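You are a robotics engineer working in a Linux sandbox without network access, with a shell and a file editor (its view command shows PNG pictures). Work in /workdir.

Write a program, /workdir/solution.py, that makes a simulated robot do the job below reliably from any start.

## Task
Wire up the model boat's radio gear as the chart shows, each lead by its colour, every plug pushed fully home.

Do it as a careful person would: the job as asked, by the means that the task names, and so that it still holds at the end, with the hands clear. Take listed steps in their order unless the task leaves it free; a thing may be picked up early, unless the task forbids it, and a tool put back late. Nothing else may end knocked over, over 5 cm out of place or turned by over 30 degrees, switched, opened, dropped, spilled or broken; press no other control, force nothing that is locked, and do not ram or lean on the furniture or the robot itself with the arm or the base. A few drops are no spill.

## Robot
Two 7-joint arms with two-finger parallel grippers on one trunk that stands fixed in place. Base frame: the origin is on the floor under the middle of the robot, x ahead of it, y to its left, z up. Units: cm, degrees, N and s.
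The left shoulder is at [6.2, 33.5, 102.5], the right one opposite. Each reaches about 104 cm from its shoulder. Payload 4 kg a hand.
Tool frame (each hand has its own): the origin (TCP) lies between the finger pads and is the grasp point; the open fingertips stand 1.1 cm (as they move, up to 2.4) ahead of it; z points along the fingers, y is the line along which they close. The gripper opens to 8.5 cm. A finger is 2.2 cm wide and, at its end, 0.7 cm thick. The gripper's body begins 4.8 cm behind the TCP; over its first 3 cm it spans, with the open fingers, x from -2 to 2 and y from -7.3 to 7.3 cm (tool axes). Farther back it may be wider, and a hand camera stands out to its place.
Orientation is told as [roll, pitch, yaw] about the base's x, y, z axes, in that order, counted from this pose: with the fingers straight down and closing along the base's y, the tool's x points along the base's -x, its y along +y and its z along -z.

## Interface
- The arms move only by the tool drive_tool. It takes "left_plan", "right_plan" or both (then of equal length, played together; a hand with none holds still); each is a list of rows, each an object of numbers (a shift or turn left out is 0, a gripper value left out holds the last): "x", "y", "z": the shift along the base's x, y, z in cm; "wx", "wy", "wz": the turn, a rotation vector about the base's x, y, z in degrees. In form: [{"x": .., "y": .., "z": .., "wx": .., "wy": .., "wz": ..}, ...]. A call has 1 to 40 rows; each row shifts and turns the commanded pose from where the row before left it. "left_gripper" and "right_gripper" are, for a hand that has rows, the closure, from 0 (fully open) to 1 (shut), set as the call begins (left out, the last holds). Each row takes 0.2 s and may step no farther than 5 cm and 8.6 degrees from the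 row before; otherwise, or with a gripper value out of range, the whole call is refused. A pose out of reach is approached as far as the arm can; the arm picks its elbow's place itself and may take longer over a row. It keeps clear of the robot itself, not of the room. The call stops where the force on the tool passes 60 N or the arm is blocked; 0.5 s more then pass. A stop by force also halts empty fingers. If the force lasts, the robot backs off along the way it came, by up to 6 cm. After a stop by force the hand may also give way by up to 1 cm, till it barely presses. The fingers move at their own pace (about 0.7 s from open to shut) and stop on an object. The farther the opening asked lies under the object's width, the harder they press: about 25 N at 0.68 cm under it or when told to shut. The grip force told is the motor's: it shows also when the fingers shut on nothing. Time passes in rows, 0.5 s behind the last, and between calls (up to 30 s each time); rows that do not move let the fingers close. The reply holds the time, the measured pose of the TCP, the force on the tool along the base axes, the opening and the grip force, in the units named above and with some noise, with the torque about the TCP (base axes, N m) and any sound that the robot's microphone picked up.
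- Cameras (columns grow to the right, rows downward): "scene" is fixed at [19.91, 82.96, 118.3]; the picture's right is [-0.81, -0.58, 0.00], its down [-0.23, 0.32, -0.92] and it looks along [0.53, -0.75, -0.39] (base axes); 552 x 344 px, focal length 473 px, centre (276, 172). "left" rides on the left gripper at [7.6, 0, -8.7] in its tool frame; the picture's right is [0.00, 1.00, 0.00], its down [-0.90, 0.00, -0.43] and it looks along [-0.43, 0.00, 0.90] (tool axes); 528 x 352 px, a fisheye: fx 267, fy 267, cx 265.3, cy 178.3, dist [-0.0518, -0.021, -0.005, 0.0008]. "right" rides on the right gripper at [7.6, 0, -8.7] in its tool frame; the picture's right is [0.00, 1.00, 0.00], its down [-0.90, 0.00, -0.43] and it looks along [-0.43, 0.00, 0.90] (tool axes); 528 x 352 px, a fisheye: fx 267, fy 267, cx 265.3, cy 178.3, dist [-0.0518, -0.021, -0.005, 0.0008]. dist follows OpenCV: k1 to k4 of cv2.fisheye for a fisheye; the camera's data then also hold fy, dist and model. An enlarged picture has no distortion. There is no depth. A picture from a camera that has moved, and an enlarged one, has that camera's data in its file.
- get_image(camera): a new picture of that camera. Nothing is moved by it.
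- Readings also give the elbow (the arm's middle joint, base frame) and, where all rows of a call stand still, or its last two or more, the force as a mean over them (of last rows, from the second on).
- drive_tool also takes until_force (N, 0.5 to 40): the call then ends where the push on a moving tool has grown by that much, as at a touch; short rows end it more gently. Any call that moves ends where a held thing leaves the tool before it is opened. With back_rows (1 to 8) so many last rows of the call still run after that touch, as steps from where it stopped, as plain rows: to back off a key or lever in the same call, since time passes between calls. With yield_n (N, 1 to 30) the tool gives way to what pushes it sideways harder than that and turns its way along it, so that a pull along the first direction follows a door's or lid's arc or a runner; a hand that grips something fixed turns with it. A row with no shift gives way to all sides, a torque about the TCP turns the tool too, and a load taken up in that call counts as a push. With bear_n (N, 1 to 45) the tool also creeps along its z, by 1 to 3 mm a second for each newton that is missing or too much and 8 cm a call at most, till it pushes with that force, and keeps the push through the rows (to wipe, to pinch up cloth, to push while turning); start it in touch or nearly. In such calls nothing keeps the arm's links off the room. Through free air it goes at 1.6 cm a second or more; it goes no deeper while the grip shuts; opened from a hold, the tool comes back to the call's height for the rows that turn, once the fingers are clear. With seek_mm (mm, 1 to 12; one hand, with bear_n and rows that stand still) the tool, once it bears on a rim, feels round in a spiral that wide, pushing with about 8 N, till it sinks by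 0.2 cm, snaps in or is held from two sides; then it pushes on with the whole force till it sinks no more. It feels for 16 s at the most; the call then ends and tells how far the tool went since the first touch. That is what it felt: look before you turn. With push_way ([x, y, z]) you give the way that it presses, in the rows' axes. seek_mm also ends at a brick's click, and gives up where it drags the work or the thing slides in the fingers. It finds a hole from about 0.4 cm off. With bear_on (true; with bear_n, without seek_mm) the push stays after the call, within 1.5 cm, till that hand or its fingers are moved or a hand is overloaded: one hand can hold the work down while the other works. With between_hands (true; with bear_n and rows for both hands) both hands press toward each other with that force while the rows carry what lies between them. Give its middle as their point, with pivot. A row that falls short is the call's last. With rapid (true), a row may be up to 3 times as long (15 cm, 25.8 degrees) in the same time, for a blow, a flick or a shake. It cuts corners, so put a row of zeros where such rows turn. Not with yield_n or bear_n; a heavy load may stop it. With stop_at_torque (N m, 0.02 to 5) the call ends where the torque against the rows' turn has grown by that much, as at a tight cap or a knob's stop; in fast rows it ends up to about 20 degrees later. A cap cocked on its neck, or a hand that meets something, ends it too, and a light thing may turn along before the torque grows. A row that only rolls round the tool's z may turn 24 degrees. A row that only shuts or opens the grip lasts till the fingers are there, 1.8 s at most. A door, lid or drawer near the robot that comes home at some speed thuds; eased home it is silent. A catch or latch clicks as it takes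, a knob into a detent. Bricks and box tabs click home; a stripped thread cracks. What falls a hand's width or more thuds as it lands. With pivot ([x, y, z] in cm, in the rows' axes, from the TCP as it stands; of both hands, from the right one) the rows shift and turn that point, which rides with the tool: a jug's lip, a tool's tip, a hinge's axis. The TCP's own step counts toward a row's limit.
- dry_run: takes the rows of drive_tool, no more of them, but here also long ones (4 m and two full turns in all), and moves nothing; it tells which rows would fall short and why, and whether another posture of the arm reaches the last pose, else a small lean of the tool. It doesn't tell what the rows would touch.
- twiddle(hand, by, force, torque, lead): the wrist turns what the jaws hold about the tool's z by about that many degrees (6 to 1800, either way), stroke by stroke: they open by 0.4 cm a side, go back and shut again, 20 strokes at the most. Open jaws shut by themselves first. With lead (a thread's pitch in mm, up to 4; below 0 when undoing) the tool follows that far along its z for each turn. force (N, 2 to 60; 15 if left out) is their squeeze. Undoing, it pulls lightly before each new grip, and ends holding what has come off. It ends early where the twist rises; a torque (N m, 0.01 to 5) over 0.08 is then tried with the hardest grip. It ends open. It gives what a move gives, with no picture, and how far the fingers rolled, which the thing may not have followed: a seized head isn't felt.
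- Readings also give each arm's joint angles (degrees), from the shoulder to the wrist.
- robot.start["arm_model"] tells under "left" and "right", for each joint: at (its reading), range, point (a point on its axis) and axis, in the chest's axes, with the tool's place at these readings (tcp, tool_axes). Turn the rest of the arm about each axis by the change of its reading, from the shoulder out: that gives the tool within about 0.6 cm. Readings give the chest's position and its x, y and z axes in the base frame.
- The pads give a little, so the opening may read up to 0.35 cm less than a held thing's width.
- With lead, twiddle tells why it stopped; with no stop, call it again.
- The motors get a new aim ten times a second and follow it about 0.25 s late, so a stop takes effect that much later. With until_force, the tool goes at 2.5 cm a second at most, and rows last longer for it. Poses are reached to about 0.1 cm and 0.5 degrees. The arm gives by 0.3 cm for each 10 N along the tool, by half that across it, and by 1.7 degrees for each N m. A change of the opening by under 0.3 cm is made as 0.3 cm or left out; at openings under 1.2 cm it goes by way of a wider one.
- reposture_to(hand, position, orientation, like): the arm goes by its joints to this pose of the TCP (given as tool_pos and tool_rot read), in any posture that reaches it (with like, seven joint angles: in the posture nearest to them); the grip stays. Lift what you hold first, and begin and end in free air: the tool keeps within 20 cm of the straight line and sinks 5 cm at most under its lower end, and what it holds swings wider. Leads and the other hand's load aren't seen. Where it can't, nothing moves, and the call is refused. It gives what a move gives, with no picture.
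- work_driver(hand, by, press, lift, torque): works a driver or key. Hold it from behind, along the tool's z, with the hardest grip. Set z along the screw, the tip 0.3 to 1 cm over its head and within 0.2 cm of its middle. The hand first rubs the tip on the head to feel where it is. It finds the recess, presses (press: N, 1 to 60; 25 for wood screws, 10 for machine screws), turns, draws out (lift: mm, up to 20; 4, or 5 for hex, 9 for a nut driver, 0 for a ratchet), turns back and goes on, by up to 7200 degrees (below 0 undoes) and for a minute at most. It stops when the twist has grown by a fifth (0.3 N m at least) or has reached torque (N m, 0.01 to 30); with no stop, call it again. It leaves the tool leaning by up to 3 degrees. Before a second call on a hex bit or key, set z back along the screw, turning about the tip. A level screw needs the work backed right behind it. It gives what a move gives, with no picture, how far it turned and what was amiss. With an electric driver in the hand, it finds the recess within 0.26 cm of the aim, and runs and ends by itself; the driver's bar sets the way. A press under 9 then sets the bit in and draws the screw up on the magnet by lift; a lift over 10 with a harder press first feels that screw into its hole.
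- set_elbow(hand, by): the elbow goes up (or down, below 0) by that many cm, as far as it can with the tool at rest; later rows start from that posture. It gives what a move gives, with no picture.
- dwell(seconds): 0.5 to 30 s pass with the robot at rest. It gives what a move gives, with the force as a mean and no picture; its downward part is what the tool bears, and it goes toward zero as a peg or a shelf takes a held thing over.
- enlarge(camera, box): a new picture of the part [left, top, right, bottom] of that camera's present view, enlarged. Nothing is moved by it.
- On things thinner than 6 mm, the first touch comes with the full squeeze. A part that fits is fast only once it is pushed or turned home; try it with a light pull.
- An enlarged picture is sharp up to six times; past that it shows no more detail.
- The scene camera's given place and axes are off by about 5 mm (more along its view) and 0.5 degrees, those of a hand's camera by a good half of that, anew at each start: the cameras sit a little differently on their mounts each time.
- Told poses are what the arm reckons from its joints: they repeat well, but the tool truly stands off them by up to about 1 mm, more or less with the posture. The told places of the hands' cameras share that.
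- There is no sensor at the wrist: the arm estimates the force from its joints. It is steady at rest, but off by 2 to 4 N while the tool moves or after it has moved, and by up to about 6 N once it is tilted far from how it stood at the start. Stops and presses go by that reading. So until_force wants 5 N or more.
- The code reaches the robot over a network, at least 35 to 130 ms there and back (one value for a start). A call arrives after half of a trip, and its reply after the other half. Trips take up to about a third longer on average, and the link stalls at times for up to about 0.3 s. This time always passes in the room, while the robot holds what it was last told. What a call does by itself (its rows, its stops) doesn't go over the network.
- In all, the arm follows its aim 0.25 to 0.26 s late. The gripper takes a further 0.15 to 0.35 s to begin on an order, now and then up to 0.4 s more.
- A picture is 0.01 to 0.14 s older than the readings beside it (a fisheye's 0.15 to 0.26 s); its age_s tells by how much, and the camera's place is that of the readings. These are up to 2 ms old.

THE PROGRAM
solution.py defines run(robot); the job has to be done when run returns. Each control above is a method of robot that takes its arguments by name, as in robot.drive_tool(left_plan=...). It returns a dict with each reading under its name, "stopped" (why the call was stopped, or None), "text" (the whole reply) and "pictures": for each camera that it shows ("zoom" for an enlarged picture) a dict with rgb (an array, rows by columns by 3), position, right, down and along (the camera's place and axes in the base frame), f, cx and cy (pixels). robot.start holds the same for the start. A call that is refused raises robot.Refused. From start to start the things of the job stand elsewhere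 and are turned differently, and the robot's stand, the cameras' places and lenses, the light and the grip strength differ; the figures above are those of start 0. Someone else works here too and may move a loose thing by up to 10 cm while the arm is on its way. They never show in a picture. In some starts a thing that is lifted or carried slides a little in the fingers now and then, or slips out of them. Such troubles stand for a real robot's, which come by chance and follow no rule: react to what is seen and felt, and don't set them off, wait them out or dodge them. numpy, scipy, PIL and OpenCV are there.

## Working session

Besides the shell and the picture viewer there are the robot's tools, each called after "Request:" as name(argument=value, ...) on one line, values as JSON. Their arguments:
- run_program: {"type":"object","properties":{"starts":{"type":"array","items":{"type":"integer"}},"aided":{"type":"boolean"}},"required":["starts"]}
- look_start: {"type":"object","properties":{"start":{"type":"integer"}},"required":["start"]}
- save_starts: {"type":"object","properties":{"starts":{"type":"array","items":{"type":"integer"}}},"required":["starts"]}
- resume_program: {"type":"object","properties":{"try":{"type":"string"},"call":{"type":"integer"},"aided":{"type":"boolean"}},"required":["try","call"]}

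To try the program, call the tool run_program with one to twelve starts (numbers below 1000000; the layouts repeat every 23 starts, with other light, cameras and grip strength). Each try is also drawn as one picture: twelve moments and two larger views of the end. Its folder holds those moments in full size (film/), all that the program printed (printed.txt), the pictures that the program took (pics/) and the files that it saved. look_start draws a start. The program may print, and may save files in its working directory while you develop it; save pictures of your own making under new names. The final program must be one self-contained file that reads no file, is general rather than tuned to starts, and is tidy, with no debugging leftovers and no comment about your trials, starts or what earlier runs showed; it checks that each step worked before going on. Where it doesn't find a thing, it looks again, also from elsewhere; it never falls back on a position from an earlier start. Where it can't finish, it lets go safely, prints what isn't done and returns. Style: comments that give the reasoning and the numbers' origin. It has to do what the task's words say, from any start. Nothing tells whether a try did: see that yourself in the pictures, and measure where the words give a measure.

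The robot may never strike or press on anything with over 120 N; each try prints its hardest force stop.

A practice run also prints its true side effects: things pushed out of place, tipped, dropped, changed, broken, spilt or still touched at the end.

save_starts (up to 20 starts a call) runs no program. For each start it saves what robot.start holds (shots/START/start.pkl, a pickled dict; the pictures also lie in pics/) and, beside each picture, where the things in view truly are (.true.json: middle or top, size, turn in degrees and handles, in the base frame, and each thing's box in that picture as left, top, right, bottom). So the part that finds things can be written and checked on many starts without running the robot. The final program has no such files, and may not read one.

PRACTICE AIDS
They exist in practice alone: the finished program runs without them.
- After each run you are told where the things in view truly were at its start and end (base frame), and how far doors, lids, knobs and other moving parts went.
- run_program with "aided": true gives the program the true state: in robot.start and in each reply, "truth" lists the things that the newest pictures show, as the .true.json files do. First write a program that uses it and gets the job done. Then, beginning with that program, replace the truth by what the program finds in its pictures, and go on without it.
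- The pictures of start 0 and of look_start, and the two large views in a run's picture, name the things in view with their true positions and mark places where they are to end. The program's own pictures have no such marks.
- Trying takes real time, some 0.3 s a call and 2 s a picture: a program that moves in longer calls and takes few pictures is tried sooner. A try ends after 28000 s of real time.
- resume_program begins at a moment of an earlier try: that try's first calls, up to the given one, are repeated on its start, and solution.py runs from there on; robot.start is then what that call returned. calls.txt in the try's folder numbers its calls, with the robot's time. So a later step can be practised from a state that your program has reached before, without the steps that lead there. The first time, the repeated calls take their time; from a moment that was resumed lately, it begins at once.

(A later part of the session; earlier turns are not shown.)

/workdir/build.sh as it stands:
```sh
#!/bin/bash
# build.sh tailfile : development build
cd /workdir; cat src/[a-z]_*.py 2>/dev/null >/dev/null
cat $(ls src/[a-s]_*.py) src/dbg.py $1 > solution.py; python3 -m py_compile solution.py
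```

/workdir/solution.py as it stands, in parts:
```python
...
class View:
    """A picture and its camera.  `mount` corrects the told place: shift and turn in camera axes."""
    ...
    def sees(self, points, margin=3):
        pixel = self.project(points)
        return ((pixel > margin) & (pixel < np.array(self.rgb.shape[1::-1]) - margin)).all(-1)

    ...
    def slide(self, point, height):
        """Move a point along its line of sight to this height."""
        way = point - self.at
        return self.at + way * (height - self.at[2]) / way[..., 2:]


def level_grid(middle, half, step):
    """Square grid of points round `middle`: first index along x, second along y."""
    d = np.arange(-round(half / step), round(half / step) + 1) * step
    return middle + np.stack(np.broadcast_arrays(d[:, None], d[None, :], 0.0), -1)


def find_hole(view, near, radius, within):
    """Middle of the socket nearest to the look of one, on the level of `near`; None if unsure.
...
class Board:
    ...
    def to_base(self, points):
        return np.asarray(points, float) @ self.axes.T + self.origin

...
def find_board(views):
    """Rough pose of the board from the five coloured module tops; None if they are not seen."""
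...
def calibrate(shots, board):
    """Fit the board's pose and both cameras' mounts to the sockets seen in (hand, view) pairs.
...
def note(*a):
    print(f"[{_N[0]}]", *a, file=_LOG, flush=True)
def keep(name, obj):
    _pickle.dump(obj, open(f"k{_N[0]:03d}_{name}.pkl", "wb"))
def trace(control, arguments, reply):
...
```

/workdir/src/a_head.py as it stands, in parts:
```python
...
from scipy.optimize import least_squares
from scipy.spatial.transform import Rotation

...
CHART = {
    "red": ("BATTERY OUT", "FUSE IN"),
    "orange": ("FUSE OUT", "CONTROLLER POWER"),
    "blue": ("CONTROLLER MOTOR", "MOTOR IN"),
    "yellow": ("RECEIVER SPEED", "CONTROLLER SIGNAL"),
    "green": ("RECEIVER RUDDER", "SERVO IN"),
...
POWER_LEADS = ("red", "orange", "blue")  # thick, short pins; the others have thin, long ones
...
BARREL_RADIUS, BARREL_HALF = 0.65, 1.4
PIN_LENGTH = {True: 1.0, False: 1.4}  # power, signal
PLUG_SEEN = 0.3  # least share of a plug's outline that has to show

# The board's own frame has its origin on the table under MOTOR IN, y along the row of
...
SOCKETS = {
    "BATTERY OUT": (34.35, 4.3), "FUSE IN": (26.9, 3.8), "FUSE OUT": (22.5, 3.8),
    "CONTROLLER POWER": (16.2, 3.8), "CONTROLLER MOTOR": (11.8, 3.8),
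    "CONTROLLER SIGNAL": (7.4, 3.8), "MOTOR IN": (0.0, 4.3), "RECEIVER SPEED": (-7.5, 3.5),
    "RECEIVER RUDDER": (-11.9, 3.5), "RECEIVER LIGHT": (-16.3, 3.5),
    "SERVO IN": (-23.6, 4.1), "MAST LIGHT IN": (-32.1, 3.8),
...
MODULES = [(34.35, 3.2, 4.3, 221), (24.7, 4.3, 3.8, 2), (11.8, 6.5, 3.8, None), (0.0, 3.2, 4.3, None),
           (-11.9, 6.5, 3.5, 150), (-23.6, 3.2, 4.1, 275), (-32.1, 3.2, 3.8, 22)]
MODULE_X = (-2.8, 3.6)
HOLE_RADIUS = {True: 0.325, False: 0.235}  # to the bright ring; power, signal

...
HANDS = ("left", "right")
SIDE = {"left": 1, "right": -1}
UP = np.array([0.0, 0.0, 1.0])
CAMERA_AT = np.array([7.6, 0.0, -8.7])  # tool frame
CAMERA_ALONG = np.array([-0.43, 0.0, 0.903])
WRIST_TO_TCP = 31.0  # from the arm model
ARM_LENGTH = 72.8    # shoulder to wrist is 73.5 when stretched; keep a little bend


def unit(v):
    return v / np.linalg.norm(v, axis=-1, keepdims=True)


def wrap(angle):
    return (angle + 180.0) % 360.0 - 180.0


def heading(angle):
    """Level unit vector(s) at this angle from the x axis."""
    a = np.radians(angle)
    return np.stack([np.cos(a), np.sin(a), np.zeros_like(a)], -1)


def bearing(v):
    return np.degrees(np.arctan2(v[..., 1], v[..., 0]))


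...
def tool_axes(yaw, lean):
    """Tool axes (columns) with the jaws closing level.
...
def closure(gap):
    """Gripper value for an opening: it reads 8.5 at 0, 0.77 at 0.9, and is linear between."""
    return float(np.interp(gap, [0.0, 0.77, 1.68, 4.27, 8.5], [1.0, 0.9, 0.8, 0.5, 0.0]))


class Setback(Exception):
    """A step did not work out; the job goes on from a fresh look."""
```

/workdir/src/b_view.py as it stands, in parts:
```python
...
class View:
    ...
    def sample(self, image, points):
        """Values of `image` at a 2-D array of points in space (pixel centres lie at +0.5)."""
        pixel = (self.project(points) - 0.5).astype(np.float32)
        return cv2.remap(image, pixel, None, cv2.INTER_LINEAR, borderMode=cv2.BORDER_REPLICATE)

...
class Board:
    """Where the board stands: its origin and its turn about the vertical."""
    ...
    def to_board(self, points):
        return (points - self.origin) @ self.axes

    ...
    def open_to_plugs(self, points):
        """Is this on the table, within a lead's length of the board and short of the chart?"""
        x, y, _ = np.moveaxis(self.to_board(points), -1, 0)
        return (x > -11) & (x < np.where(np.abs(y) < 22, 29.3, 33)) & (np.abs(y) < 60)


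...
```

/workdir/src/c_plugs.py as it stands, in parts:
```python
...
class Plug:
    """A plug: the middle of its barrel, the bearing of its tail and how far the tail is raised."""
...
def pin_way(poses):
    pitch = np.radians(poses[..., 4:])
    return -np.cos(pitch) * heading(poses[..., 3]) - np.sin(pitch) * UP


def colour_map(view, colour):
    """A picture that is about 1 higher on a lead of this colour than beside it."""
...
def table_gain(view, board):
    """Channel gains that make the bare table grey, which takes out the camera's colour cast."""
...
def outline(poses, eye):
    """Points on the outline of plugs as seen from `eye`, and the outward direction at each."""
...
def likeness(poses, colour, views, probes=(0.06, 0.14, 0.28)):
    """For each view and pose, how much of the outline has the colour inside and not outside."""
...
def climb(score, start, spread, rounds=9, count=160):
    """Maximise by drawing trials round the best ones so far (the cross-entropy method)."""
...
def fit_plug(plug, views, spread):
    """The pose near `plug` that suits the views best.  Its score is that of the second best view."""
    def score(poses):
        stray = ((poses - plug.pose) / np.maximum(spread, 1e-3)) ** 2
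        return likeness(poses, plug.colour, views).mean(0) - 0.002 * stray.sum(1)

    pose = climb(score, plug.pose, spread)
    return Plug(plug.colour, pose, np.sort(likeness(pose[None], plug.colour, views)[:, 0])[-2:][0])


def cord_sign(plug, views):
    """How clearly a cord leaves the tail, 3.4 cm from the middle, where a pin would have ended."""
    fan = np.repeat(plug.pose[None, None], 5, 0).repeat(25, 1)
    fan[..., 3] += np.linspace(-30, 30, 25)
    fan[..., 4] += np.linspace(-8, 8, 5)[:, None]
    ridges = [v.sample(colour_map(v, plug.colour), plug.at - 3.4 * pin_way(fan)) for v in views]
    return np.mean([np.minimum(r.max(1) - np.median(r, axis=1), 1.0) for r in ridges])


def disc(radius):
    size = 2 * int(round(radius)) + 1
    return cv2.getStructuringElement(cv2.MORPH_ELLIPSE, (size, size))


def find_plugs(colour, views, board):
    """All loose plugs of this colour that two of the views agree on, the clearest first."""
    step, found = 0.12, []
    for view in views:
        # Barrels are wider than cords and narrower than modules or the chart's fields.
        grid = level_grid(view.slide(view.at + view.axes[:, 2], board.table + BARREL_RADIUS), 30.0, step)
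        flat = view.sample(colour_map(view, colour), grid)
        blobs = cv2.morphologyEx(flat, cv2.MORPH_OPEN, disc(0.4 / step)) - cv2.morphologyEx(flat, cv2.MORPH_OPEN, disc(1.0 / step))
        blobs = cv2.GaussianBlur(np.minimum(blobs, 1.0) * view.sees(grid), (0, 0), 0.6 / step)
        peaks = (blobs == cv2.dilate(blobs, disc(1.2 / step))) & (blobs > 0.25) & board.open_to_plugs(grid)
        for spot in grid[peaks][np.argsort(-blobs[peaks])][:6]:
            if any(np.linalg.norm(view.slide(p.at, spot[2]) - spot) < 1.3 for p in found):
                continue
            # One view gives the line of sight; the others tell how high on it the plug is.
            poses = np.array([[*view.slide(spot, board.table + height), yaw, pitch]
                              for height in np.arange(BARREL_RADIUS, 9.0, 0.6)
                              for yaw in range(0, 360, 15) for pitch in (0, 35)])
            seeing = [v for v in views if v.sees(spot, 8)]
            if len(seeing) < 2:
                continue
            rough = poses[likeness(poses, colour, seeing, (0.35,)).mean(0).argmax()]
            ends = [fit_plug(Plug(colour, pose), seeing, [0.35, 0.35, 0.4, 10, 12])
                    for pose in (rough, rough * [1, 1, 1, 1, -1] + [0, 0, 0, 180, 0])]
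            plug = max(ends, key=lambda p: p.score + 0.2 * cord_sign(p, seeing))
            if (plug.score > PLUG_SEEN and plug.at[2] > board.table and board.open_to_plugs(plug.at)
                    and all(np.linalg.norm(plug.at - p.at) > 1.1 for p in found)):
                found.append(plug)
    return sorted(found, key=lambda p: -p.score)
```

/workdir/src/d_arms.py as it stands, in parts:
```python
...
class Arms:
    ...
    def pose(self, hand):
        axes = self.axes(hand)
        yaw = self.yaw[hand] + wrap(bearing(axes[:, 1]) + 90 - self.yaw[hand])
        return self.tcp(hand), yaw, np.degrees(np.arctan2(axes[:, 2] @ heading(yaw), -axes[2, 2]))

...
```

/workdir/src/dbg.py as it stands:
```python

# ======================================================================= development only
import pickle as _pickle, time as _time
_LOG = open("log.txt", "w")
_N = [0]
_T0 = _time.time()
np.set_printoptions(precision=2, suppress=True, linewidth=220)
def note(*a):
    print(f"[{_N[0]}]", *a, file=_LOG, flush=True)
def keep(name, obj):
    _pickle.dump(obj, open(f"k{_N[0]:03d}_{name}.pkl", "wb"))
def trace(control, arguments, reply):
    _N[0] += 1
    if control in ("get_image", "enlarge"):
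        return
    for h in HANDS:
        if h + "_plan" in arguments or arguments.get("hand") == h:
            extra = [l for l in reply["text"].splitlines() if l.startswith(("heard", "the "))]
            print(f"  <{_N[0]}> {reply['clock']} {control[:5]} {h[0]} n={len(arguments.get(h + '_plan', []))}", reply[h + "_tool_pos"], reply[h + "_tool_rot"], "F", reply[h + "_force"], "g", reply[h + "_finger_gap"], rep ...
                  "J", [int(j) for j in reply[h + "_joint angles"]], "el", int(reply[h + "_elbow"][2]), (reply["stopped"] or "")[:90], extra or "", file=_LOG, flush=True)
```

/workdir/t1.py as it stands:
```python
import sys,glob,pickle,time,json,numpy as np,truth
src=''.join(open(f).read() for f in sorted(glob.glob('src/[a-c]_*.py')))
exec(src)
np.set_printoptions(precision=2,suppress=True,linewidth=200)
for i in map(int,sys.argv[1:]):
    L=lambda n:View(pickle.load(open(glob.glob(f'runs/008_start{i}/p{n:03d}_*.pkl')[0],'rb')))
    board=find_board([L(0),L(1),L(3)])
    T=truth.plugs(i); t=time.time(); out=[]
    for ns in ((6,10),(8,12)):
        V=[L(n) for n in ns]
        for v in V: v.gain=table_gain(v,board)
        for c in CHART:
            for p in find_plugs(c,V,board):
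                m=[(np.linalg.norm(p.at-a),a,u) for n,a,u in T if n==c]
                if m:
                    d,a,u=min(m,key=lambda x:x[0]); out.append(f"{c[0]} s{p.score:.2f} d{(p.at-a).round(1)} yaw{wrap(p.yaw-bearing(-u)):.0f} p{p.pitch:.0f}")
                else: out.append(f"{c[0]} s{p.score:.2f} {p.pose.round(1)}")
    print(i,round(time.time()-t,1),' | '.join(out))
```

```bash
cd /workdir && python3 - <<'E'
s=open('src/a_head.py').read()
s=s.replace('''HOLE_RADIUS =''','''# All that stands on the table here, as boxes: x from, to, y from, to, height.
FIXTURES = [(*MODULE_X, y - half, y + half, top) for y, half, top, _ in MODULES] + [
    (-3.3, 7.8, -36.6, 38.8, 1.1),    # the board itself
    (3.6, 8.4, -1.8, 1.8, 5.0),       # motor and propeller
    (4.2, 5.0, -17.7, -16.9, 10.0),   # aerial
    (3.6, 7.6, -24.4, -22.8, 5.4),    # rudder
    (4.5, 6.1, -32.9, -31.3, 8.6)]    # mast lamp
CHART_FOOT, CHART_HALF, CHART_SLOPE = 29.3, 22.0, 1.73  # it leans back by 30 degrees
HOLE_RADIUS =''')
open('src/a_head.py','w').write(s)
s=open('src/b_view.py').read()
s=s.replace('''np.where(np.abs(y) < 22, 29.3, 33)) & (np.abs(y) < 60)
''','''np.where(np.abs(y) < CHART_HALF, CHART_FOOT, 33)) & (np.abs(y) < 60)

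    def clearance(self, points, boxes=()):
        """How far points are from the fixtures, the chart and any further boxes (not the table)."""
        p = self.to_board(points)
        x, y, z = np.moveaxis(p, -1, 0)
        chart = (z - CHART_SLOPE * (x - CHART_FOOT)) / np.hypot(1.0, CHART_SLOPE)
        gaps = [np.maximum(chart, np.abs(y) - CHART_HALF)]
        for x0, x1, y0, y1, top in [*FIXTURES, *boxes]:
            out = np.stack([np.maximum(x0 - x, x - x1), np.maximum(y0 - y, y - y1), z - top])
            gaps.append(np.linalg.norm(np.maximum(out, 0), axis=0) + np.minimum(out.max(0), 0))
        return np.min(gaps, axis=0)
''')
open('src/b_view.py','w').write(s)
s=open('src/c_plugs.py').read()
s=s.replace('''    pose = climb(score, plug.pose, spread)
    return Plug(plug.colour, pose, np.sort(likeness(pose[None], plug.colour, views)[:, 0])[-2:][0])
''','''    pose = climb(score, plug.pose, spread)
    scores = likeness(pose[None], plug.colour, views)[:, 0] * [fullness(pose, plug.colour, v) for v in views]
    return Plug(plug.colour, pose, np.sort(scores)[-2:][0])


def fullness(pose, colour, view):
    """Share of the barrel's inside that stands out from its surroundings; lettering has gaps."""
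    image, pin = colour_map(view, colour), pin_way(pose)
    side = unit(np.cross(pin, pose[:3] - view.at))
    inside = pose[:3] + np.linspace(-1.2, 1.2, 17)[:, None, None] * pin + np.linspace(-0.4, 0.4, 7)[:, None] * side
    points, normals = outline(pose[None], view.at)
    inside, around = view.sample(image, inside), np.median(view.sample(image, points + 0.3 * normals))
    return np.mean(inside - around > 0.5 * max(np.percentile(inside, 75) - around, 0.3)) ** 2
''')
s=s.replace('''plug.at[2] > board.table and board.open_to_plugs(plug.at)
''','''plug.at[2] > board.table and board.open_to_plugs(plug.at)
                    and board.clearance(plug.at) > 0.3
''')
open('src/c_plugs.py','w').write(s)
s=open('t1.py').read()
s=s.replace('''    T=truth''','''    board=Board(board.pose-[0,0,1.0,0]); FIXTURES[:]=[(*f[:4],f[4]+1) for f in FIXTURES] if i==int(sys.argv[1]) else FIXTURES
    T=truth''').replace('''out.append(f"{c[0]} s{p.score:.2f} d{(p.at-a).round(1)} yaw{wrap(p.yaw-bearing(-u)):.0f} p{p.pitch:.0f}")''','''out.append(f"{c[0]} {p.score:.2f}"+("" if d<1.6 and abs(wrap(p.yaw-bearing(-u)))<5 else f" BAD{p.pose.round(0)}"))''').replace('pose.round(1)','pose.round(0)')
open('t1.py','w').write(s)
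E
python3 t1.py 0 1 2 3 4 5 6 7 8 9 10 11
```

```text
0 4.2 r 0.85 | r 0.43 | b 0.86 | b 0.86 | o 0.44 BAD[ 65. -20.  80. 269.  51.] | o 0.41 BAD[ 65. -21.  81.  92.  59.] | y 0.59 | g 0.81 | g 0.78 | w s0.72 [ 61. -17.  78. 161.  43.] | w s0.59 [ 64. -11.  78. 275.  30.] | w s0.44 [ 66. -24.  77. 115.  34.] | w s0.31 [ 61. -26.  76.  10.  18.]
1 5.0 r 0.83 | r 0.81 | o 0.80 | w s0.60 [ 59.  29.  79. 296.  59.] | w s0.53 [ 61.  20.  75. 181.  24.] | w s0.39 [63. 25. 78. 87. -4.] | o 0.34 BAD[ 66. -24.  75.  88.  55.] | y 0.77 | y 0.77 | w s0.48 [ 64. -14.  77.  85. -16.] | w s0.41 [ 60. -21.  78. 238. -51.]
2 4.0 o 0.83 | o 0.81 | b 0.43 BAD[65. 23. 76. 90. 51.] | b 0.33 BAD[ 65.  27.  78. 273.  59.] | b 0.31 BAD[65. 23. 79. 89. 53.] | w s0.73 [ 61.  30.  74. 347. -51.] | w s0.47 [ 82.  17.  75. 355. -33.] | y 0.82 | y 0.81 | w s0.94 [ 75. -10.  75.  18.  -6.] | w s0.94 [ 77. -15.  75.  16.  -7.]
3 4.6 r 0.84 | r 0.83 | o 0.81 | o 0.69 | w s0.81 [ 88.  21.  78. 212.  44.] | w s0.46 [63. 25. 79. 85. 50.] | w s0.36 [57. 24. 80. 45. 43.] | w s0.36 [60. 21. 76. -1. 13.] | o 0.35 BAD[ 66. -24.  75.  85.  58.] | y 0.81 | y 0.79 | g 0.81 | g 0.62 | w s0.48 [ 63. -13.  77.  86. -17.] | w s0.39 [ 63. -11.  78. 455. -48.] | w s0.33 [ 57. -15.  80. 315.  42.]
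4 4.1 r 0.86 | r 0.85 | b 0.84 | w s0.51 [ 87.  20.  74. 363. -25.] | y 0.81 | y 0.80 | g 0.81 | g 0.79 | w s0.57 [ 83. -21.  74. 182.  28.] | w s0.48 [ 90. -18.  77. 533.  13.]
5 4.0 r 0.87 | r 0.86 | o 0.80 | o 0.78 | w s0.70 [ 84.  27.  75. 185.  15.] | w s0.46 [ 60.  29.  82. 298.  53.] | y 0.78 | y 0.75 | w s0.86 [ 91. -27.  74. 112.  19.] | w s0.49 [ 64. -17.  82.  89.  46.] | w s0.46 [ 64. -15.  80. 451.   7.] | w s0.32 [ 64. -24.  76. 177.  19.]
6 3.9 r 0.75 | o 0.83 | o 0.83 | b 0.36 BAD[ 65.  27.  78. 274.  52.] | w s0.65 [ 62.  30.  75. 349. -48.] | w s0.39 [ 60.  28.  81. 324.  18.] | b 0.43 | y 0.83 | y 0.80 | g 0.82
7 4.9 r 0.86 | r 0.86 | o 0.42 | b 0.84 | w s0.59 [ 90.  23.  73. 354. -43.] | w s0.34 [ 64.  34.  77. 453. -52.] | o 0.42 BAD[ 65. -19.  78. 449. -61.] | o 0.41 BAD[ 64. -20.  80. 272.  48.] | o 0.32 BAD[ 60. -25.  77.   1.  20.] | y 0.85 | y 0.84 | g 0.82 | g 0.82 | w s0.54 [ 61. -16.  79. 342. -41.] | w s0.50 [ 59. -21.  80. 240. -57.] | w s0.36 [ 66. -19.  76. 242.  48.] | w s0.34 [ 61. -26.  77.   7.  15.]
8 3.7 r 0.85 | r 0.85 | r 0.38 BAD[ 62.  29.  82. 144.  54.] | o 0.81 | b 0.82 | w s0.73 [ 85.  25.  74. 378.  -5.] | w s0.60 [ 84.  34.  75. 363. -21.] | w s0.37 [58. 24. 82. 45. 37.] | o 0.32 BAD[ 61. -23.  80. 200.  36.] | g 0.81 | g 0.80 | w s0.67 [ 60. -21.  80. 367. -52.] | w s0.31 [ 64. -24.  79. 267. -25.]
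9 3.6 r 0.86 | o 0.82 | o 0.81 | w s0.62 [ 88.  18.  78. 225.  37.] | w s0.34 [ 59.  28.  79. 306.  52.] | y 0.82 | y 0.82 | w s0.93 [ 75. -10.  75. 343.  -1.] | w s0.91 [ 74. -15.  75. 344.  -3.]
10 3.9 r 0.80 | r 0.80 | o 0.74 | o 0.31 BAD[ 64.  25.  77. 183.  57.] | b 0.63 | w s0.34 [58. 23. 81. 46. 37.] | y 0.80 | y 0.80 | g 0.85 | g 0.84
11 3.5 o 0.83 | o 0.81 | b 0.44 | w s0.32 [ 67.  31.  74. 202. -50.] | y 0.83 | w s0.92 [ 78. -16.  74. 348.  -7.] | w s0.32 [ 64. -21.  81.  91.  39.]
```

```bash
cd /workdir && cat > src/d_arms.py <<'E'


# ---------------------------------------------------------------- moving

class Arms:
    """The robot's controls, with the latest readings.

    A pose is (TCP, yaw, lean), see tool_axes.  Yaw is not wrapped: it counts from the posture
    in which the last joint is in the middle of its range, so a move never winds it past its end.
    """

    def __init__(self, robot):
        self.robot = robot
        self.reading = dict(robot.start)
        self.mounts = dict.fromkeys(HANDS, np.zeros(6))
        self.gains = dict.fromkeys(HANDS, np.ones(3, np.float32))
        self.heard = []
        self.shoulder, self.yaw = {}, {}
        chest, chest_axes = np.array(self.reading["chest position"]), np.array(self.reading["chest axes"])
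        for hand in HANDS:
            model = robot.start["arm_model"][hand]
            self.shoulder[hand] = chest + np.array(model["point"][1]) @ chest_axes
            # With the fingers down the last joint's axis is upright, and it adds to the yaw.
            self.yaw[hand] = model["at"][6] * np.sign(model["axis"][6][2])
            self.yaw[hand] = self.pose(hand)[1]

    def call(self, control, **arguments):
        try:
            reply = getattr(self.robot, control)(**arguments)
        except self.robot.Refused as refusal:
            raise Setback(f"{control} was refused: {refusal}")
        self.reading.update(reply)
        self.heard += [line[6:].strip() for line in reply["text"].splitlines() if line.startswith("heard:")]
        for hand in HANDS:
            self.yaw[hand] = self.pose(hand)[1]
        trace(control, arguments, reply)  #DBG
        return reply

    def tcp(self, hand):
        return np.array(self.reading[hand + "_tool_pos"], float)

    def axes(self, hand):
        turn = Rotation.from_euler("xyz", self.reading[hand + "_tool_rot"], degrees=True)
        return turn.as_matrix() @ np.diag([-1.0, 1.0, -1.0])

    def gap(self, hand):
        return self.reading[hand + "_finger_gap"]

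    def pose(self, hand):
        axes = self.axes(hand)
        yaw = self.yaw[hand] + wrap(bearing(axes[:, 1]) + 90 - self.yaw[hand])
        return self.tcp(hand), yaw, np.degrees(np.arctan2(axes[:, 2] @ heading(yaw), -axes[2, 2]))

    def outward(self, hand, point):
        """The bearing of a point from the shoulder."""
        return bearing(point - self.shoulder[hand])

    def stretch(self, hand, pose):
        """How far the wrist is from the shoulder in this pose."""
        return np.linalg.norm(pose[0] - WRIST_TO_TCP * tool_axes(*pose[1:])[:, 2] - self.shoulder[hand])

    def within_reach(self, hand, tips, axes):
        """These tool axes, tipped about the fingertips toward the shoulder if the arm is too short."""
        way, length = tips - self.shoulder[hand], WRIST_TO_TCP + FINGERTIP
        far = np.linalg.norm(way)
        widest = np.arccos(np.clip((far ** 2 + length ** 2 - ARM_LENGTH ** 2) / (2 * far * length), -1, 1))
        excess = np.arccos(axes[:, 2] @ way / far) - widest
        return axes if excess <= 0 else Rotation.from_rotvec(excess * unit(np.cross(axes[:, 2], way))).as_matrix() @ axes

    def rows(self, hand, poses, step):
        """Rows through these poses, on which the fingertips go along straight lines."""
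        rows = []
        last, at, axes = self.pose(hand), self.tcp(hand), self.axes(hand)
        for pose in poses:
            ends = [np.r_[p[0] + FINGERTIP * tool_axes(*p[1:])[:, 2], p[1:]] for p in (last, pose)]
            span = ends[1] - ends[0]
            count = int(max(1, np.ceil(np.linalg.norm(span[:3]) / step), np.ceil(np.linalg.norm(span[3:]) / 7.0)))
            for k in range(1, count + 1):
                now = ends[0] + span * k / count
                next_axes = self.within_reach(hand, now[:3], tool_axes(*now[3:]))
                next_at = now[:3] - FINGERTIP * next_axes[:, 2]
                row = np.r_[next_at - at, Rotation.from_matrix(next_axes @ axes.T).as_rotvec(degrees=True)]
                parts = int(np.linalg.norm(row[3:]) / 8.5) + 1  # a row may turn by 8.6 degrees at most
                rows += [row / parts] * parts
                at, axes = next_at, next_axes
            last = pose
        return [dict(zip(("x", "y", "z", "wx", "wy", "wz"), map(float, row))) for row in rows]

    def move(self, paths, gap=None, step=3.0, **options):
        """Drive the hands along their paths ({hand: poses}); returns why it stopped, or None.

        Two still rows at the end let the hand come to rest, since a picture is up to 0.26 s old.
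        """
        plans = {hand: self.rows(hand, poses, step) for hand, poses in paths.items()}
        length = max(map(len, plans.values())) + 2
        for first in range(0, length, 40):
            arguments = {hand + "_plan": (rows + [{}] * length)[first:min(first + 40, length)]
                         for hand, rows in plans.items()}
            if gap is not None:
                arguments.update({hand + "_gripper": closure(gap) for hand in plans})
            stopped = self.call("drive_tool", **arguments, **options)["stopped"]
            if stopped:
                return stopped
        return None

    def go(self, hand, *poses, **options):
        """Move one hand through free air, and see that it arrived."""
        stopped = self.move({hand: poses}, **options)
        if stopped or np.linalg.norm(self.tcp(hand) - poses[-1][0]) > 1.0:
            raise Setback(f"the {hand} hand did not get there ({stopped or 'out of reach'})")

    def grip(self, hand, gap):
        self.call("drive_tool", **{hand + "_plan": [{}], hand + "_gripper": closure(gap)})

    def settle_posture(self, hand):
        """With the fingers down in free air: get the elbow up and neither shoulder nor wrist flipped.

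        From any other posture the swing to the sockets runs a joint into its end.
        """
        joints = self.reading[hand + "_joint angles"]
        if joints[1] < 0 or abs(joints[2]) > 110 or abs(joints[4]) > 100 or joints[5] < 0:
            self.call("reposture_to", hand=hand, position=self.reading[hand + "_tool_pos"],
                      orientation=self.reading[hand + "_tool_rot"],
                      like=[0, 30, 0, 80, 0, 70, float(np.clip(-SIDE[hand] * self.yaw[hand], -150, 150))])

    def picture(self, hand, box=None):
        reply = self.call("get_image", camera=hand) if box is None else self.call("enlarge", camera=hand, box=box)
        view = View(reply["pictures"][hand if box is None else "zoom"], self.mounts[hand])
        view.gain = self.gains[hand]
        return view


def looking_at(target, distance, yaw, lean):
    """The pose from which a hand's camera has `target` in the middle of what the fingers leave free."""
    return target - tool_axes(yaw, lean) @ (CAMERA_AT + distance * CAMERA_ALONG), yaw, lean


def raised(pose, by):
    return pose[0] + by * UP, pose[1], pose[2]


def drawn_back(pose, by):
    return pose[0] - by * tool_axes(*pose[1:])[:, 2], pose[1], pose[2]
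E
cat > src/e_plan.py <<'E'


# ---------------------------------------------------------------- planning

def hand_points(gap):
    """Points all over the hand, in the tool frame, with the jaws open this far."""
    points = []
    for z in np.arange(FINGERTIP, -8.0, -0.7):
        width = np.interp(z, [-6.7, -2.0, 0.0, 1.4, FINGERTIP], [7.2, gap / 2 + 3.6, gap / 2 + 1.4, gap / 2 + 1.1, gap / 2 + 0.7])
        half = PAD_HALF if z > -1.4 else 2.0
        points += [(x, sign * y, z) for x in (-half, 0, half) for sign in (-1, 1)
                   for y in np.linspace(gap / 2, width, int(width - gap / 2) + 2)]
    points += [(*(4.0 * heading(a)[:2]), z) for a in np.arange(0.0, 360, 24) for z in np.arange(-8.0, -32, -2)]
    for x, z in (((6, 9.4), (-8.2, -11.6)), ((3.5, 7.3), (-14, -17)), ((-6, -3), (-8.3, -12))):  # camera and housings
        points += [(a, b, c) for a in np.linspace(*x, 3) for b in (-2.2, -1.1, 0, 1.1, 2.2) for c in np.linspace(*z, 3)]
    return np.array(points)


OPEN_HAND = hand_points(APPROACH_GAP)


class Hold:
    """A plug in the tool frame: the middle of its barrel, and its tilt.

    At tilt 0 the plug lies square to the fingers; above 0 they lean toward the pin.
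    """

    def __init__(self, at, tilt):
        self.at, self.tilt = np.array(at, float), tilt
        self.pin = np.array([-np.cos(np.radians(tilt)), 0.0, np.sin(np.radians(tilt))])

    def pose(self, at, yaw, pitch):
        """The hand's pose that has the plug's middle at `at`."""
        return at - tool_axes(yaw, pitch - self.tilt) @ self.at, yaw, pitch - self.tilt

    def plug(self, colour, pose):
        return Plug(colour, [*(pose[0] + tool_axes(*pose[1:]) @ self.at), pose[1], pose[2] + self.tilt])

    def free_barrel(self):
        """How much of the barrel stands out below the fingers when the pin points down."""
        return BARREL_HALF - max((np.array([-PAD_HALF, 0, z]) - self.at) @ self.pin for z in (FINGERTIP, 0.0))


class Planner:
    """Chooses grasps, places to set a plug down, and the way to hold it over a socket."""

    def __init__(self, arms, board):
        self.arms, self.board = arms, board
        self.boxes, self.cords = [], {}

    def observe(self, views, plugs, filled):
        """Note what is in the way: plugs as small boxes, and each lead's cord as points on the table."""
        self.boxes = [((x - 0.6, x + 0.6, y - 0.6, y + 0.6, z + BARREL_RADIUS), plug) for plug in plugs for t in (-1, 0, 1)
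                      for x, y, z in [self.board.to_board(plug.at + t * plug.pin)]]
        self.boxes += [((-0.65, 0.65, SOCKETS[s][0] - 0.65, SOCKETS[s][0] + 0.65, SOCKETS[s][1] + 3.6), None) for s in filled]
        self.cords = {colour: cKDTree(cord_points(colour, views, self.board)) for colour in CHART}
        self.views = views

    def room(self, pose, but=None):
        """The least distance of the open hand from anything but the table and the plug `but`."""
        points = pose[0] + OPEN_HAND @ tool_axes(*pose[1:]).T
        points = points[points[:, 2] < self.board.table + 26]
        return self.board.clearance(points, [box for box, plug in self.boxes if plug is None or plug is not but]).min()

    def clutter(self, plug, with_own_cord):
        """Share of the two patches where the fingertips come down that a cord runs through."""
        across = heading(plug.yaw + 90)
        spots = np.array([plug.at + t * heading(plug.yaw) + d * across for t in (-0.7, 0.3, 1.3) for d in (-1.8, -1.3, 1.3, 1.8)])
        if not with_own_cord:  # the plug is not there yet, so the place for it has to be free too
            spots = np.r_[spots, [plug.at + t * heading(plug.yaw) for t in np.linspace(-2.6, 2.0, 6)]]
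        near = [tree.query(spots[:, :2])[0] < 0.35 for colour, tree in self.cords.items() if with_own_cord or colour != plug.colour]
        return np.any(near, axis=0).mean()

    def hold(self, plug, tilt):
        """The deepest hold at this tilt that keeps the fingertips a hair above what the plug lies on."""
        lean = np.radians(plug.pitch - tilt)
        pin = Hold(np.zeros(3), tilt).pin
        floor = self.board.table + max([0.0] + [top for x0, x1, y0, y1, top in FIXTURES
                                                for x, y, z in [self.board.to_board(plug.at)] if x0 < x < x1 and y0 < y < y1 and top < z])
        height = plug.at[2] + GRIP_BEHIND * np.sin(np.radians(plug.pitch)) - floor - 0.05
        beyond = np.clip((height - PAD_HALF * abs(np.sin(lean))) / max(np.cos(lean), 0.3), 0.0, 0.8)
        return Hold(np.array([0.0, 0.0, FINGERTIP - beyond]) + GRIP_BEHIND * pin, tilt)

    def grasp(self, hand, plug, hold):
        """The hand's pose for this hold, with the yaw inside the last joint's range."""
        outward = self.arms.outward(hand, plug.at)
        return hold.pose(plug.at, outward + np.clip(wrap(plug.yaw - outward), -YAW_RANGE, YAW_RANGE), plug.pitch)

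    def feasible(self, hand, pose, but):
        return (self.arms.stretch(hand, pose) < ARM_LENGTH - 0.2
                and all(self.room(drawn_back(pose, by), but) > 0.15 for by in (0.0, 2.0, 5.0)))

    def best_hold(self, hand, plug):
        """The hold nearest to the wanted tilt that the hand can take; None if there is none."""
        for tilt in TILTS:
            hold = self.hold(plug, tilt)
            if self.feasible(hand, self.grasp(hand, plug, hold), plug):
                return hold
        return None

    def resting_place(self, hand, plug, hold, anchor):
        """(cost, plug as it would lie): the nearest free place where this hold can be traded for a good one.

        `anchor` is where the lead's other end is plugged in, if it is.
        """
        here = self.board.to_board(plug.at)
        places = [(np.hypot(x - here[0], y - here[1]) + abs(turn) / 12.0, x, y, turn)
                  for x in np.arange(10.5, 21.0, 1.0) for y in np.arange(max(here[1] - 24, -46), min(here[1] + 24, 48), 1.0)
                  for turn in range(-180, 181, 15)]
        best = None
        for cost, x, y, turn in sorted(places):
            if best is not None and cost > best[0]:
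                break
            laid = Plug(plug.colour, [*self.board.to_base([x, y, BARREL_RADIUS]), plug.yaw + turn, 0.0])
            if anchor is not None and np.linalg.norm(laid.at - anchor) > max(SLACK_REACH, np.linalg.norm(plug.at - anchor)):
                continue
            if abs(wrap(plug.yaw - self.arms.outward(hand, plug.at)) + turn) > YAW_RANGE - 15:
                continue
            poses = [self.grasp(hand, laid, h) for h in (self.hold(laid, TILTS[0]), hold)]
            if max(self.arms.stretch(hand, p) for p in poses) > ARM_LENGTH - 0.8:
                continue
            cost += 60 * self.clutter(laid, False) + (0 if all(v.sees(laid.at, 20) for v in self.views) else 15)
            ends = laid.at + np.array([[2.9], [-2.5]]) * laid.pin
            if ((best is None or cost < best[0]) and self.board.clearance(ends, [b for b, p in self.boxes if p is not plug]).min() > 0.6
                    and all(self.room(drawn_back(p, by), plug) > 0.7 for p in poses for by in (0.0, 3.0))):
                best = cost, laid
        return best

    def socket_yaw(self, hand, socket, hold):
        """From which side to hold the plug over a socket: clear of its neighbours, the elbow not folded up."""
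        top = self.board.socket(socket)

        def cost(yaw):
            seated = hold.pose(top + BARREL_HALF * UP, yaw, 90.0)
            folded = max(0.0, ARM_FOLDED + 3.0 - self.arms.stretch(hand, raised(seated, 7.0)))
            sides = self.board.to_board(seated[0] + OPEN_HAND @ tool_axes(*seated[1:]).T)
            beside = min([9.0] + [np.hypot(sides[:, 0], sides[:, 1] - box[2] - 0.65)[sides[:, 2] < box[4]].min() - BARREL_RADIUS
                                  for box, plug in self.boxes if plug is None and abs(box[2] + 0.65 - SOCKETS[socket][0]) > 1])
            return 10 * folded + 60 * max(0.0, 0.7 - beside) + 0.2 * abs(yaw - self.arms.outward(hand, top))

        return min(self.board.yaw + np.arange(-28.0, 29.0, 4.0), key=cost)
E
cat >> src/c_plugs.py <<'E'


def cord_points(colour, views, board):
    """Places (x, y) behind the board where the views show this colour in a narrow streak."""
    step, points = 0.15, [np.full((1, 2), 1e3)]
    for view in views:
        grid = level_grid(view.slide(view.at + view.axes[:, 2], board.table + 0.3), 30.0, step)
        streaks = cv2.morphologyEx(view.sample(colour_map(view, colour), grid), cv2.MORPH_TOPHAT, disc(1.0 / step))
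        points.append(grid[(streaks > (0.8 if colour == "white" else 0.5)) & view.sees(grid)][:, :2])
    return np.concatenate(points)


def find_hold(colour, hold, pose, view):
    """How the plug really lies between the fingers, and how well that shows."""
    axes = tool_axes(*pose[1:])
    spread = np.array([0.45, 0.1, 0.25, 6.0])

    def poses(x):
        return np.c_[pose[0] + x[:, :3] @ axes.T, np.full(len(x), pose[1]), pose[2] + x[:, 3]]

    start = np.r_[hold.at, hold.tilt]
    x = climb(lambda x: likeness(poses(x), colour, [view], (0.03, 0.08, 0.2))[0] - 0.004 * (((x - start) / spread) ** 2).sum(1),
              start, spread, rounds=12, count=240)
    return Hold(x[:3], x[3]), likeness(poses(x[None]), colour, [view])[0, 0]
E
cat > src/f_job.py <<'E'


# ---------------------------------------------------------------- the job

class Job:
    def __init__(self, robot):
        self.arms = Arms(robot)
        self.board = self.planner = None
        self.hand = None    # the hand that is out over the table
        self.filled = set()
        self.last_seen = {}  # colour: where its loose plugs were

    # ------------------------------------------------------------ looking

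    def get_bearings(self):
        """Find the board, and calibrate both hand cameras on its sockets."""
        arms = self.arms
        arms.move({h: [(np.array([52.0, 26.0 * SIDE[h], 104.0]), arms.yaw[h], 0.0)] for h in HANDS}, gap=8.5)
        for hand in HANDS:
            arms.settle_posture(hand)
        board = find_board([View(arms.call("get_image", camera="scene")["pictures"]["scene"])] + [arms.picture(h) for h in HANDS])
        if board is None:
            raise Setback("the board is not in sight")
        # Turning the hand tells the camera's sideways errors from the board's place; leaning it, the others.
        shots, turn = [], {h: np.sign(arms.yaw[h]) for h in HANDS}
        for yaw, lean, y in ((150, 0, 24), (90, 0, 22), (30, 0, 20), (-60, 0, 20), (-25, 25, 18), (20, 25, 28), (0, 30, 16)):
            arms.move({h: [looking_at(board.to_base([0, y * SIDE[h], 4]), 25, yaw * turn[h], lean)] for h in HANDS})
            shots += [(h, arms.picture(h, BOARD_BOX)) for h in HANDS]
        self.board, arms.mounts, counts = calibrate(shots, board)
        note("views", counts)  #DBG
        if min(counts.values()) < 3:
            raise Setback("the sockets do not show well enough")
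        arms.move({h: [looking_at(self.board.to_base([17, 30 * SIDE[h], 0]), 36, 0, 26)] for h in HANDS})
        arms.gains = {h: table_gain(arms.picture(h, WIDE_BOX), self.board) for h in HANDS}
        self.planner = Planner(arms, self.board)
        keep("cal", dict(board=self.board.pose, mounts=arms.mounts, gains=arms.gains))  #DBG

    def bring_out(self, hand):
        """Only one hand works at a time; the other waits at its side."""
        if hand != self.hand:
            self.park([h for h in HANDS if h != hand])
            self.hand = hand

    def park(self, hands):
        arms = self.arms
        arms.move({h: [raised(arms.pose(h), max(0.0, self.board.table + 24 - arms.tcp(h)[2])),
                       (np.array([50.0, 52.0 * SIDE[h], self.board.table + 30]), 0.0, 10.0)] for h in hands})

    def look(self, spot, hand=None, slant=0.0):
        """Two pictures of the table round `spot`, 12 cm apart; returns the loose plugs in them."""
        arms, board = self.arms, self.board
        hand = hand or ("left" if spot[1] > 0 else "right")
        self.bring_out(hand)
        x, y, _ = board.to_board(spot)
        middle = board.to_base([np.clip(x, 6, 18), y, 0])
        yaw = arms.outward(hand, middle) * 0.5 + slant
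        poses = [looking_at(middle + d * heading(yaw + 90), 37, yaw, 22) for d in (-6, 6)]
        views = []
        for pose in sorted(poses, key=lambda p: np.linalg.norm(p[0] - arms.tcp(hand))):
            arms.go(hand, pose, gap=8.5)
            arms.settle_posture(hand)
            views.append(arms.picture(hand, WIDE_BOX))
        plugs = []
        for colour, sockets in CHART.items():
            loose = sum(s not in self.filled for s in sockets)
            found = [p for p in (find_plugs(colour, views, board) if loose else [])
                     if all(np.linalg.norm(p.at - board.socket(s) - BARREL_HALF * UP) > 1.8 for s in self.filled)]
            if found: note("  ", colour, *[f"{p.score:.2f}{(p.pose - [0, 0, board.table, 0, 0]).round(1)}" for p in found])  #DBG
            found = [lay_flat(p, board) for p in found if p.score > PLUG_SURE][:loose]
            if found:
                self.last_seen[colour] = np.mean([p.at for p in found], axis=0)
            plugs += found
        self.planner.observe(views, plugs, self.filled)
        return plugs

    def search(self, colour):
        """The loose plugs of a colour: looked for where they were, then all along the table."""
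        spots = [self.last_seen[colour]] if colour in self.last_seen else []
        middle = np.mean([SOCKETS[s][0] for s in CHART[colour]])
        spots += [self.board.to_base([x, y, 0]) for x in (15, 6) for y in sorted(np.arange(-40, 41, 20), key=lambda y: abs(y - middle))]
        for spot in spots:
            plugs = [p for p in self.look(spot) if p.colour == colour]
            if plugs and np.linalg.norm((self.last_seen[colour] - spot)[:2]) > 9:  # see its surroundings, too
                plugs = [p for p in self.look(self.last_seen[colour]) if p.colour == colour]
            if plugs:
                return plugs
        raise Setback(f"no loose {colour} plug is to be seen")

    # ------------------------------------------------------------ one plug

    def connect(self, colour, choosy):
        """Take one loose plug of this lead to one of its empty sockets."""
        arms, planner = self.arms, self.planner
        anchor = next((self.board.socket(s) + 3.6 * UP for s in CHART[colour] if s in self.filled), None)
        plugs = self.search(colour)
        # The nearer socket first: the other plug is then dragged least.
        socket = min((s for s in CHART[colour] if s not in self.filled),
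                     key=lambda s: np.linalg.norm(self.board.socket(s) - self.last_seen[colour]))
        options = []
        for plug in plugs:
            for hand in HANDS:
                hold = planner.best_hold(hand, plug)
                if hold is None:
                    continue
                cost = 80 * planner.clutter(plug, True) + 0.15 * abs(self.board.socket(socket)[1] - arms.shoulder[hand][1])
                cost += 0.2 * abs(hold.tilt - TILTS[0]) + 0.3 * np.linalg.norm(plug.at - self.board.socket(socket))
                laid = None
                if not GOOD_TILT[0] <= hold.tilt <= GOOD_TILT[1]:
                    place = planner.resting_place(hand, plug, hold, anchor)
                    if place is None:
                        continue
                    cost, laid = cost + 5 + place[0], place[1]
                options.append((cost, hand, plug, hold, laid))
                note("  option", round(cost, 1), hand, plug.pose, hold.tilt, "clutter", planner.clutter(plug, True), laid and laid.pose)  #DBG
        if not options:
            raise Setback(f"the {colour} plug cannot be reached")
        cost, hand, plug, hold, laid = min(options, key=lambda option: option[0])
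        if cost > choosy:
            raise Setback(f"the {colour} plug is hemmed in")
        note("CONNECT", colour, socket, hand)  #DBG
        self.bring_out(hand)
        hold = self.pick_up(hand, plug, hold)
        if laid is not None:
            self.lay_down(hand, hold, laid)
            hold = self.take_afresh(hand, laid)
        hold, yaw = self.carry(hand, colour, hold, socket, anchor)
        self.plug_in(hand, colour, hold, socket, yaw)

    def close_look(self, hand, plug):
        """The plug's place from close by.  One view does not tell its height, so that is kept."""
        seen = fit_plug(plug, [self.arms.picture(hand, CLOSE_BOX)], [0.4, 0.4, 0.0, 6.0, 0.0])
        note("  close", round(seen.score, 2), seen.pose - plug.pose)  #DBG
        if seen.score < PLUG_SEEN:
            raise Setback(f"the {plug.colour} plug is not where it was")
        return seen

    def close_on(self, hand):
        self.arms.grip(hand, 0.0)
        if not self.holding(hand):
            raise Setback("the fingers did not close on the barrel")

    def holding(self, hand):
        return abs(self.arms.gap(hand) - 2 * BARREL_RADIUS) < 0.2

    def pick_up(self, hand, plug, hold):
        arms, planner = self.arms, self.planner
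        pose = planner.grasp(hand, plug, hold)
        arms.go(hand, raised(drawn_back(pose, 3.5), max(2.0, self.board.table + 12 - pose[0][2])), drawn_back(pose, 3.5), gap=APPROACH_GAP)
        plug = self.close_look(hand, plug)
        pose = planner.grasp(hand, plug, hold)
        arms.move({hand: [drawn_back(pose, 2.0), pose]}, step=0.4, until_force=8)
        short = np.linalg.norm(arms.tcp(hand) - pose[0])
        if short > 0.4:
            raise Setback("something is in the fingers' way")
        self.close_on(hand)
        return hold

    def lay_down(self, hand, hold, laid):
        """Set the held plug on the table, still gripped."""
        arms = self.arms
        start, pose = arms.pose(hand), self.planner.grasp(hand, laid, hold)
        line = np.linspace(start[0], pose[0], 12)
        line[:, 2] = self.board.table + 4
        height = self.board.table + (7.0 if self.board.clearance(line).min() > 2.8 else CARRY_HEIGHT + 2)
        arms.go(hand, raised(start, max(1.0, height - start[0][2])), raised(pose, height - pose[0][2]), raised(pose, 1.5), step=1.5)
        arms.move({hand: [pose]}, step=0.4, until_force=8)
        if not self.holding(hand):
            raise Setback("the plug slipped out")

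    def take_afresh(self, hand, laid):
        """Open just enough to cage the plug, lean over to the wanted tilt and close again."""
        arms, planner = self.arms, self.planner
        arms.grip(hand, CAGE_GAP)
        hold = planner.hold(laid, TILTS[0])
        arms.move({hand: [raised(planner.grasp(hand, laid, hold), 0.1)]}, step=0.5)
        seen = self.close_look(hand, laid)
        slid = (seen.at - laid.at) @ laid.pin * laid.pin
        arms.move({hand: [planner.grasp(hand, Plug(laid.colour, laid.pose + [*slid, 0, 0]), hold)]}, step=0.4, until_force=8)
        self.close_on(hand)
        return hold

    def carry(self, hand, colour, hold, socket, anchor):
        """Bring the plug upright over the board, and see how it then lies in the fingers."""
        arms, board = self.arms, self.board
        start = hold.plug(colour, arms.pose(hand))
        y = SOCKETS[socket][0]
        if anchor is not None:  # turn it near the other end, where the cord has most slack
            y += 0.4 * (board.to_board(anchor)[1] - y)
        turning = board.to_base([10.0, y, CARRY_HEIGHT])
        lifted = start.at + 0.25 * (turning - start.at)
        lifted[2] = turning[2]
        # The wrist goes through its stretched position here.  It does so without flipping
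        # if the hand swings in the arm's own plane.
        outward, yaw = arms.outward(hand, turning), self.planner.socket_yaw(hand, socket, hold)
        arms.go(hand, hold.pose(start.at + 2.5 * UP, start.yaw, start.pitch), hold.pose(lifted, start.yaw, start.pitch),
                hold.pose(turning, outward, 15 + hold.tilt), hold.pose(turning - 3 * heading(outward), outward, 62 + hold.tilt),
                hold.pose(board.to_base([3.0, SOCKETS[socket][0], CARRY_HEIGHT - 0.5]), yaw, 90.0), step=2.0)
        if not self.holding(hand):
            raise Setback("the plug slipped out")
        seen, score = find_hold(colour, hold, arms.pose(hand), arms.picture(hand, HAND_BOX))
        note("  hold", round(score, 2), hold.at, hold.tilt, "seen", seen.at - hold.at, round(seen.tilt - hold.tilt, 1))  #DBG
        keep("hold", dict(colour=colour, hand=hand, at=hold.at, tilt=hold.tilt, pose=arms.pose(hand)))  #DBG
        return hold, yaw

    def plug_in(self, hand, colour, hold, socket, yaw):
        arms, power = self.arms, colour in POWER_LEADS
        top = self.board.socket(socket)
        seated = hold.pose(top + BARREL_HALF * UP, yaw, 90.0)
        arms.go(hand, raised(seated, 6.5), raised(seated, PIN_LENGTH[power] + 1.0), step=1.5)
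        hole = find_hole(arms.picture(hand, HAND_BOX), top, HOLE_RADIUS[power], 0.5)
        note("  hole", None if hole is None else hole - top)  #DBG
        keep("hover", dict(colour=colour, hand=hand, at=hold.at, tilt=hold.tilt, pose=arms.pose(hand), top=top))  #DBG
        arms.go(hand, raised(seated, PIN_LENGTH[power] + 0.4), step=0.5)
        arms.heard.clear()
        arms.call("drive_tool", **{hand + "_plan": [{}] * 3}, bear_n=PUSH, seek_mm=4, push_way=[0, 0, -1])
        at = hold.plug(colour, arms.pose(hand))
        note("  pushed", arms.heard, at.at + BARREL_HALF * at.pin - top, round(at.pitch, 1))  #DBG
        arms.picture(hand, HAND_BOX)  #DBG
        arms.grip(hand, APPROACH_GAP)
        pose = arms.pose(hand)
        back = (pose[0] - 5.0 * heading(yaw) + 1.0 * UP, yaw, 90 - hold.tilt)
        arms.move({hand: [back]}, step=1.0)
        arms.picture(hand, CLOSE_BOX)  #DBG
        self.filled.add(socket)
        self.rise(hand)

    def rise(self, hand):
        """From anywhere low, up into free air with the fingers down."""
        arms = self.arms
        at, yaw, lean = arms.pose(hand)
        high = np.r_[at[:2], max(at[2], self.board.table + 22)]
        if lean < 40:
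            arms.move({hand: [drawn_back((at, yaw, lean), 3.0), (high, yaw, lean)]})
            return
        outward = arms.outward(hand, at)
        arms.move({hand: [(at + 4 * UP, yaw, lean - 8), (at + 9 * UP + 3 * heading(outward), outward, 55.0),
                          (high + 8 * heading(outward), outward, 20.0)]}, step=2.0)

    def recover(self):
        """After a setback: let go, and get clear."""
        if self.hand is not None and self.arms.tcp(self.hand)[2] < self.board.table + 21:
            self.arms.grip(self.hand, APPROACH_GAP)
            self.rise(self.hand)


def lay_flat(plug, board):
    """A plug that seems to lie on the table within the measuring error does so exactly."""
    if abs(plug.at[2] - board.table - BARREL_RADIUS) < 0.3 and abs(plug.pitch) < 8:
        return Plug(plug.colour, [*plug.at[:2], board.table + BARREL_RADIUS, plug.yaw, 0.0], plug.score)
    return plug
E
cat > src/t_run.py <<'E'
def run(robot):
    job = Job(robot)
    job.get_bearings()
    for colour in ("orange", "red", "green", "yellow", "blue", "white"):
        for attempt in range(4):
            if all(s in job.filled for s in CHART[colour]):
                break
            try:
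                job.connect(colour, 1e9)
            except Setback as e:
                note("SETBACK", e)
                job.recover()
    job.park(HANDS)
    print(len(job.filled), round(job.arms.reading["clock"]), round(_time.time() - _T0))
E
python3 - <<'E'
s=open('src/a_head.py').read()
s=s.replace('''from scipy.spatial.transform''','''from scipy.spatial import cKDTree
from scipy.spatial.transform''')
s=s.replace('''PLUG_SEEN = 0.3  # least share of a plug's outline that has to show
''','''PLUG_SEEN, PLUG_SURE = 0.3, 0.5  # share of a plug's outline that has to show: where one is expected, anywhere
SLACK_REACH = 19.0  # a plug this near its plugged-in mate leaves the 28 cm of cord slack
PUSH = 26.0  # a power plug snaps home at about 20 N; the barrel slides in the fingers at about 29
''')
s=s.replace('''CAMERA_ALONG = np.array([-0.43, 0.0, 0.903])
''','''CAMERA_ALONG = np.array([-0.22, 0.0, 0.975])  # to the middle of the picture's part above the fingers
# Parts of a hand's picture: the table, some sockets, a plug ahead of the fingers, a plug in them.
WIDE_BOX, BOARD_BOX, CLOSE_BOX, HAND_BOX = [105, 0, 425, 235], [145, 0, 385, 240], [175, 120, 355, 300], [205, 185, 325, 305]
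FINGERTIP, PAD_HALF = 2.4, 1.1  # the nearly shut fingers' end ahead of the TCP, and half their width
''')
s=s.replace('''keep a little bend
''','''keep a little bend
ARM_FOLDED = 24.5    # shoulder to wrist with the elbow at its end
YAW_RANGE = 168.0    # about the arm's bearing; the last joint ends at 175
APPROACH_GAP, CAGE_GAP = 2.6, 2.1
GRIP_BEHIND = 0.3    # the pads' middle behind the barrel's: leaves 0.5 cm of it free below them
CARRY_HEIGHT = 13.3  # over the table: the pin clears the aerial
# Tilts of the fingers toward the pin, in order of choice.  With less than 8 degrees the wrist would
# come too low at the socket, with more than 18 the pads hardly reach the barrel's middle.  The other
# tilts only serve to fetch a plug nearer.
TILTS = (12, 10, 15, 8, 18, 4, 0, -4, -8, -12, -16, -20, -24, -28, -32, 24, 30)
GOOD_TILT = (8, 18)
''')
open('src/a_head.py','w').write(s)
E
./build.sh src/t_run.py && wc -l solution.py
```

```text
1063 solution.py
```

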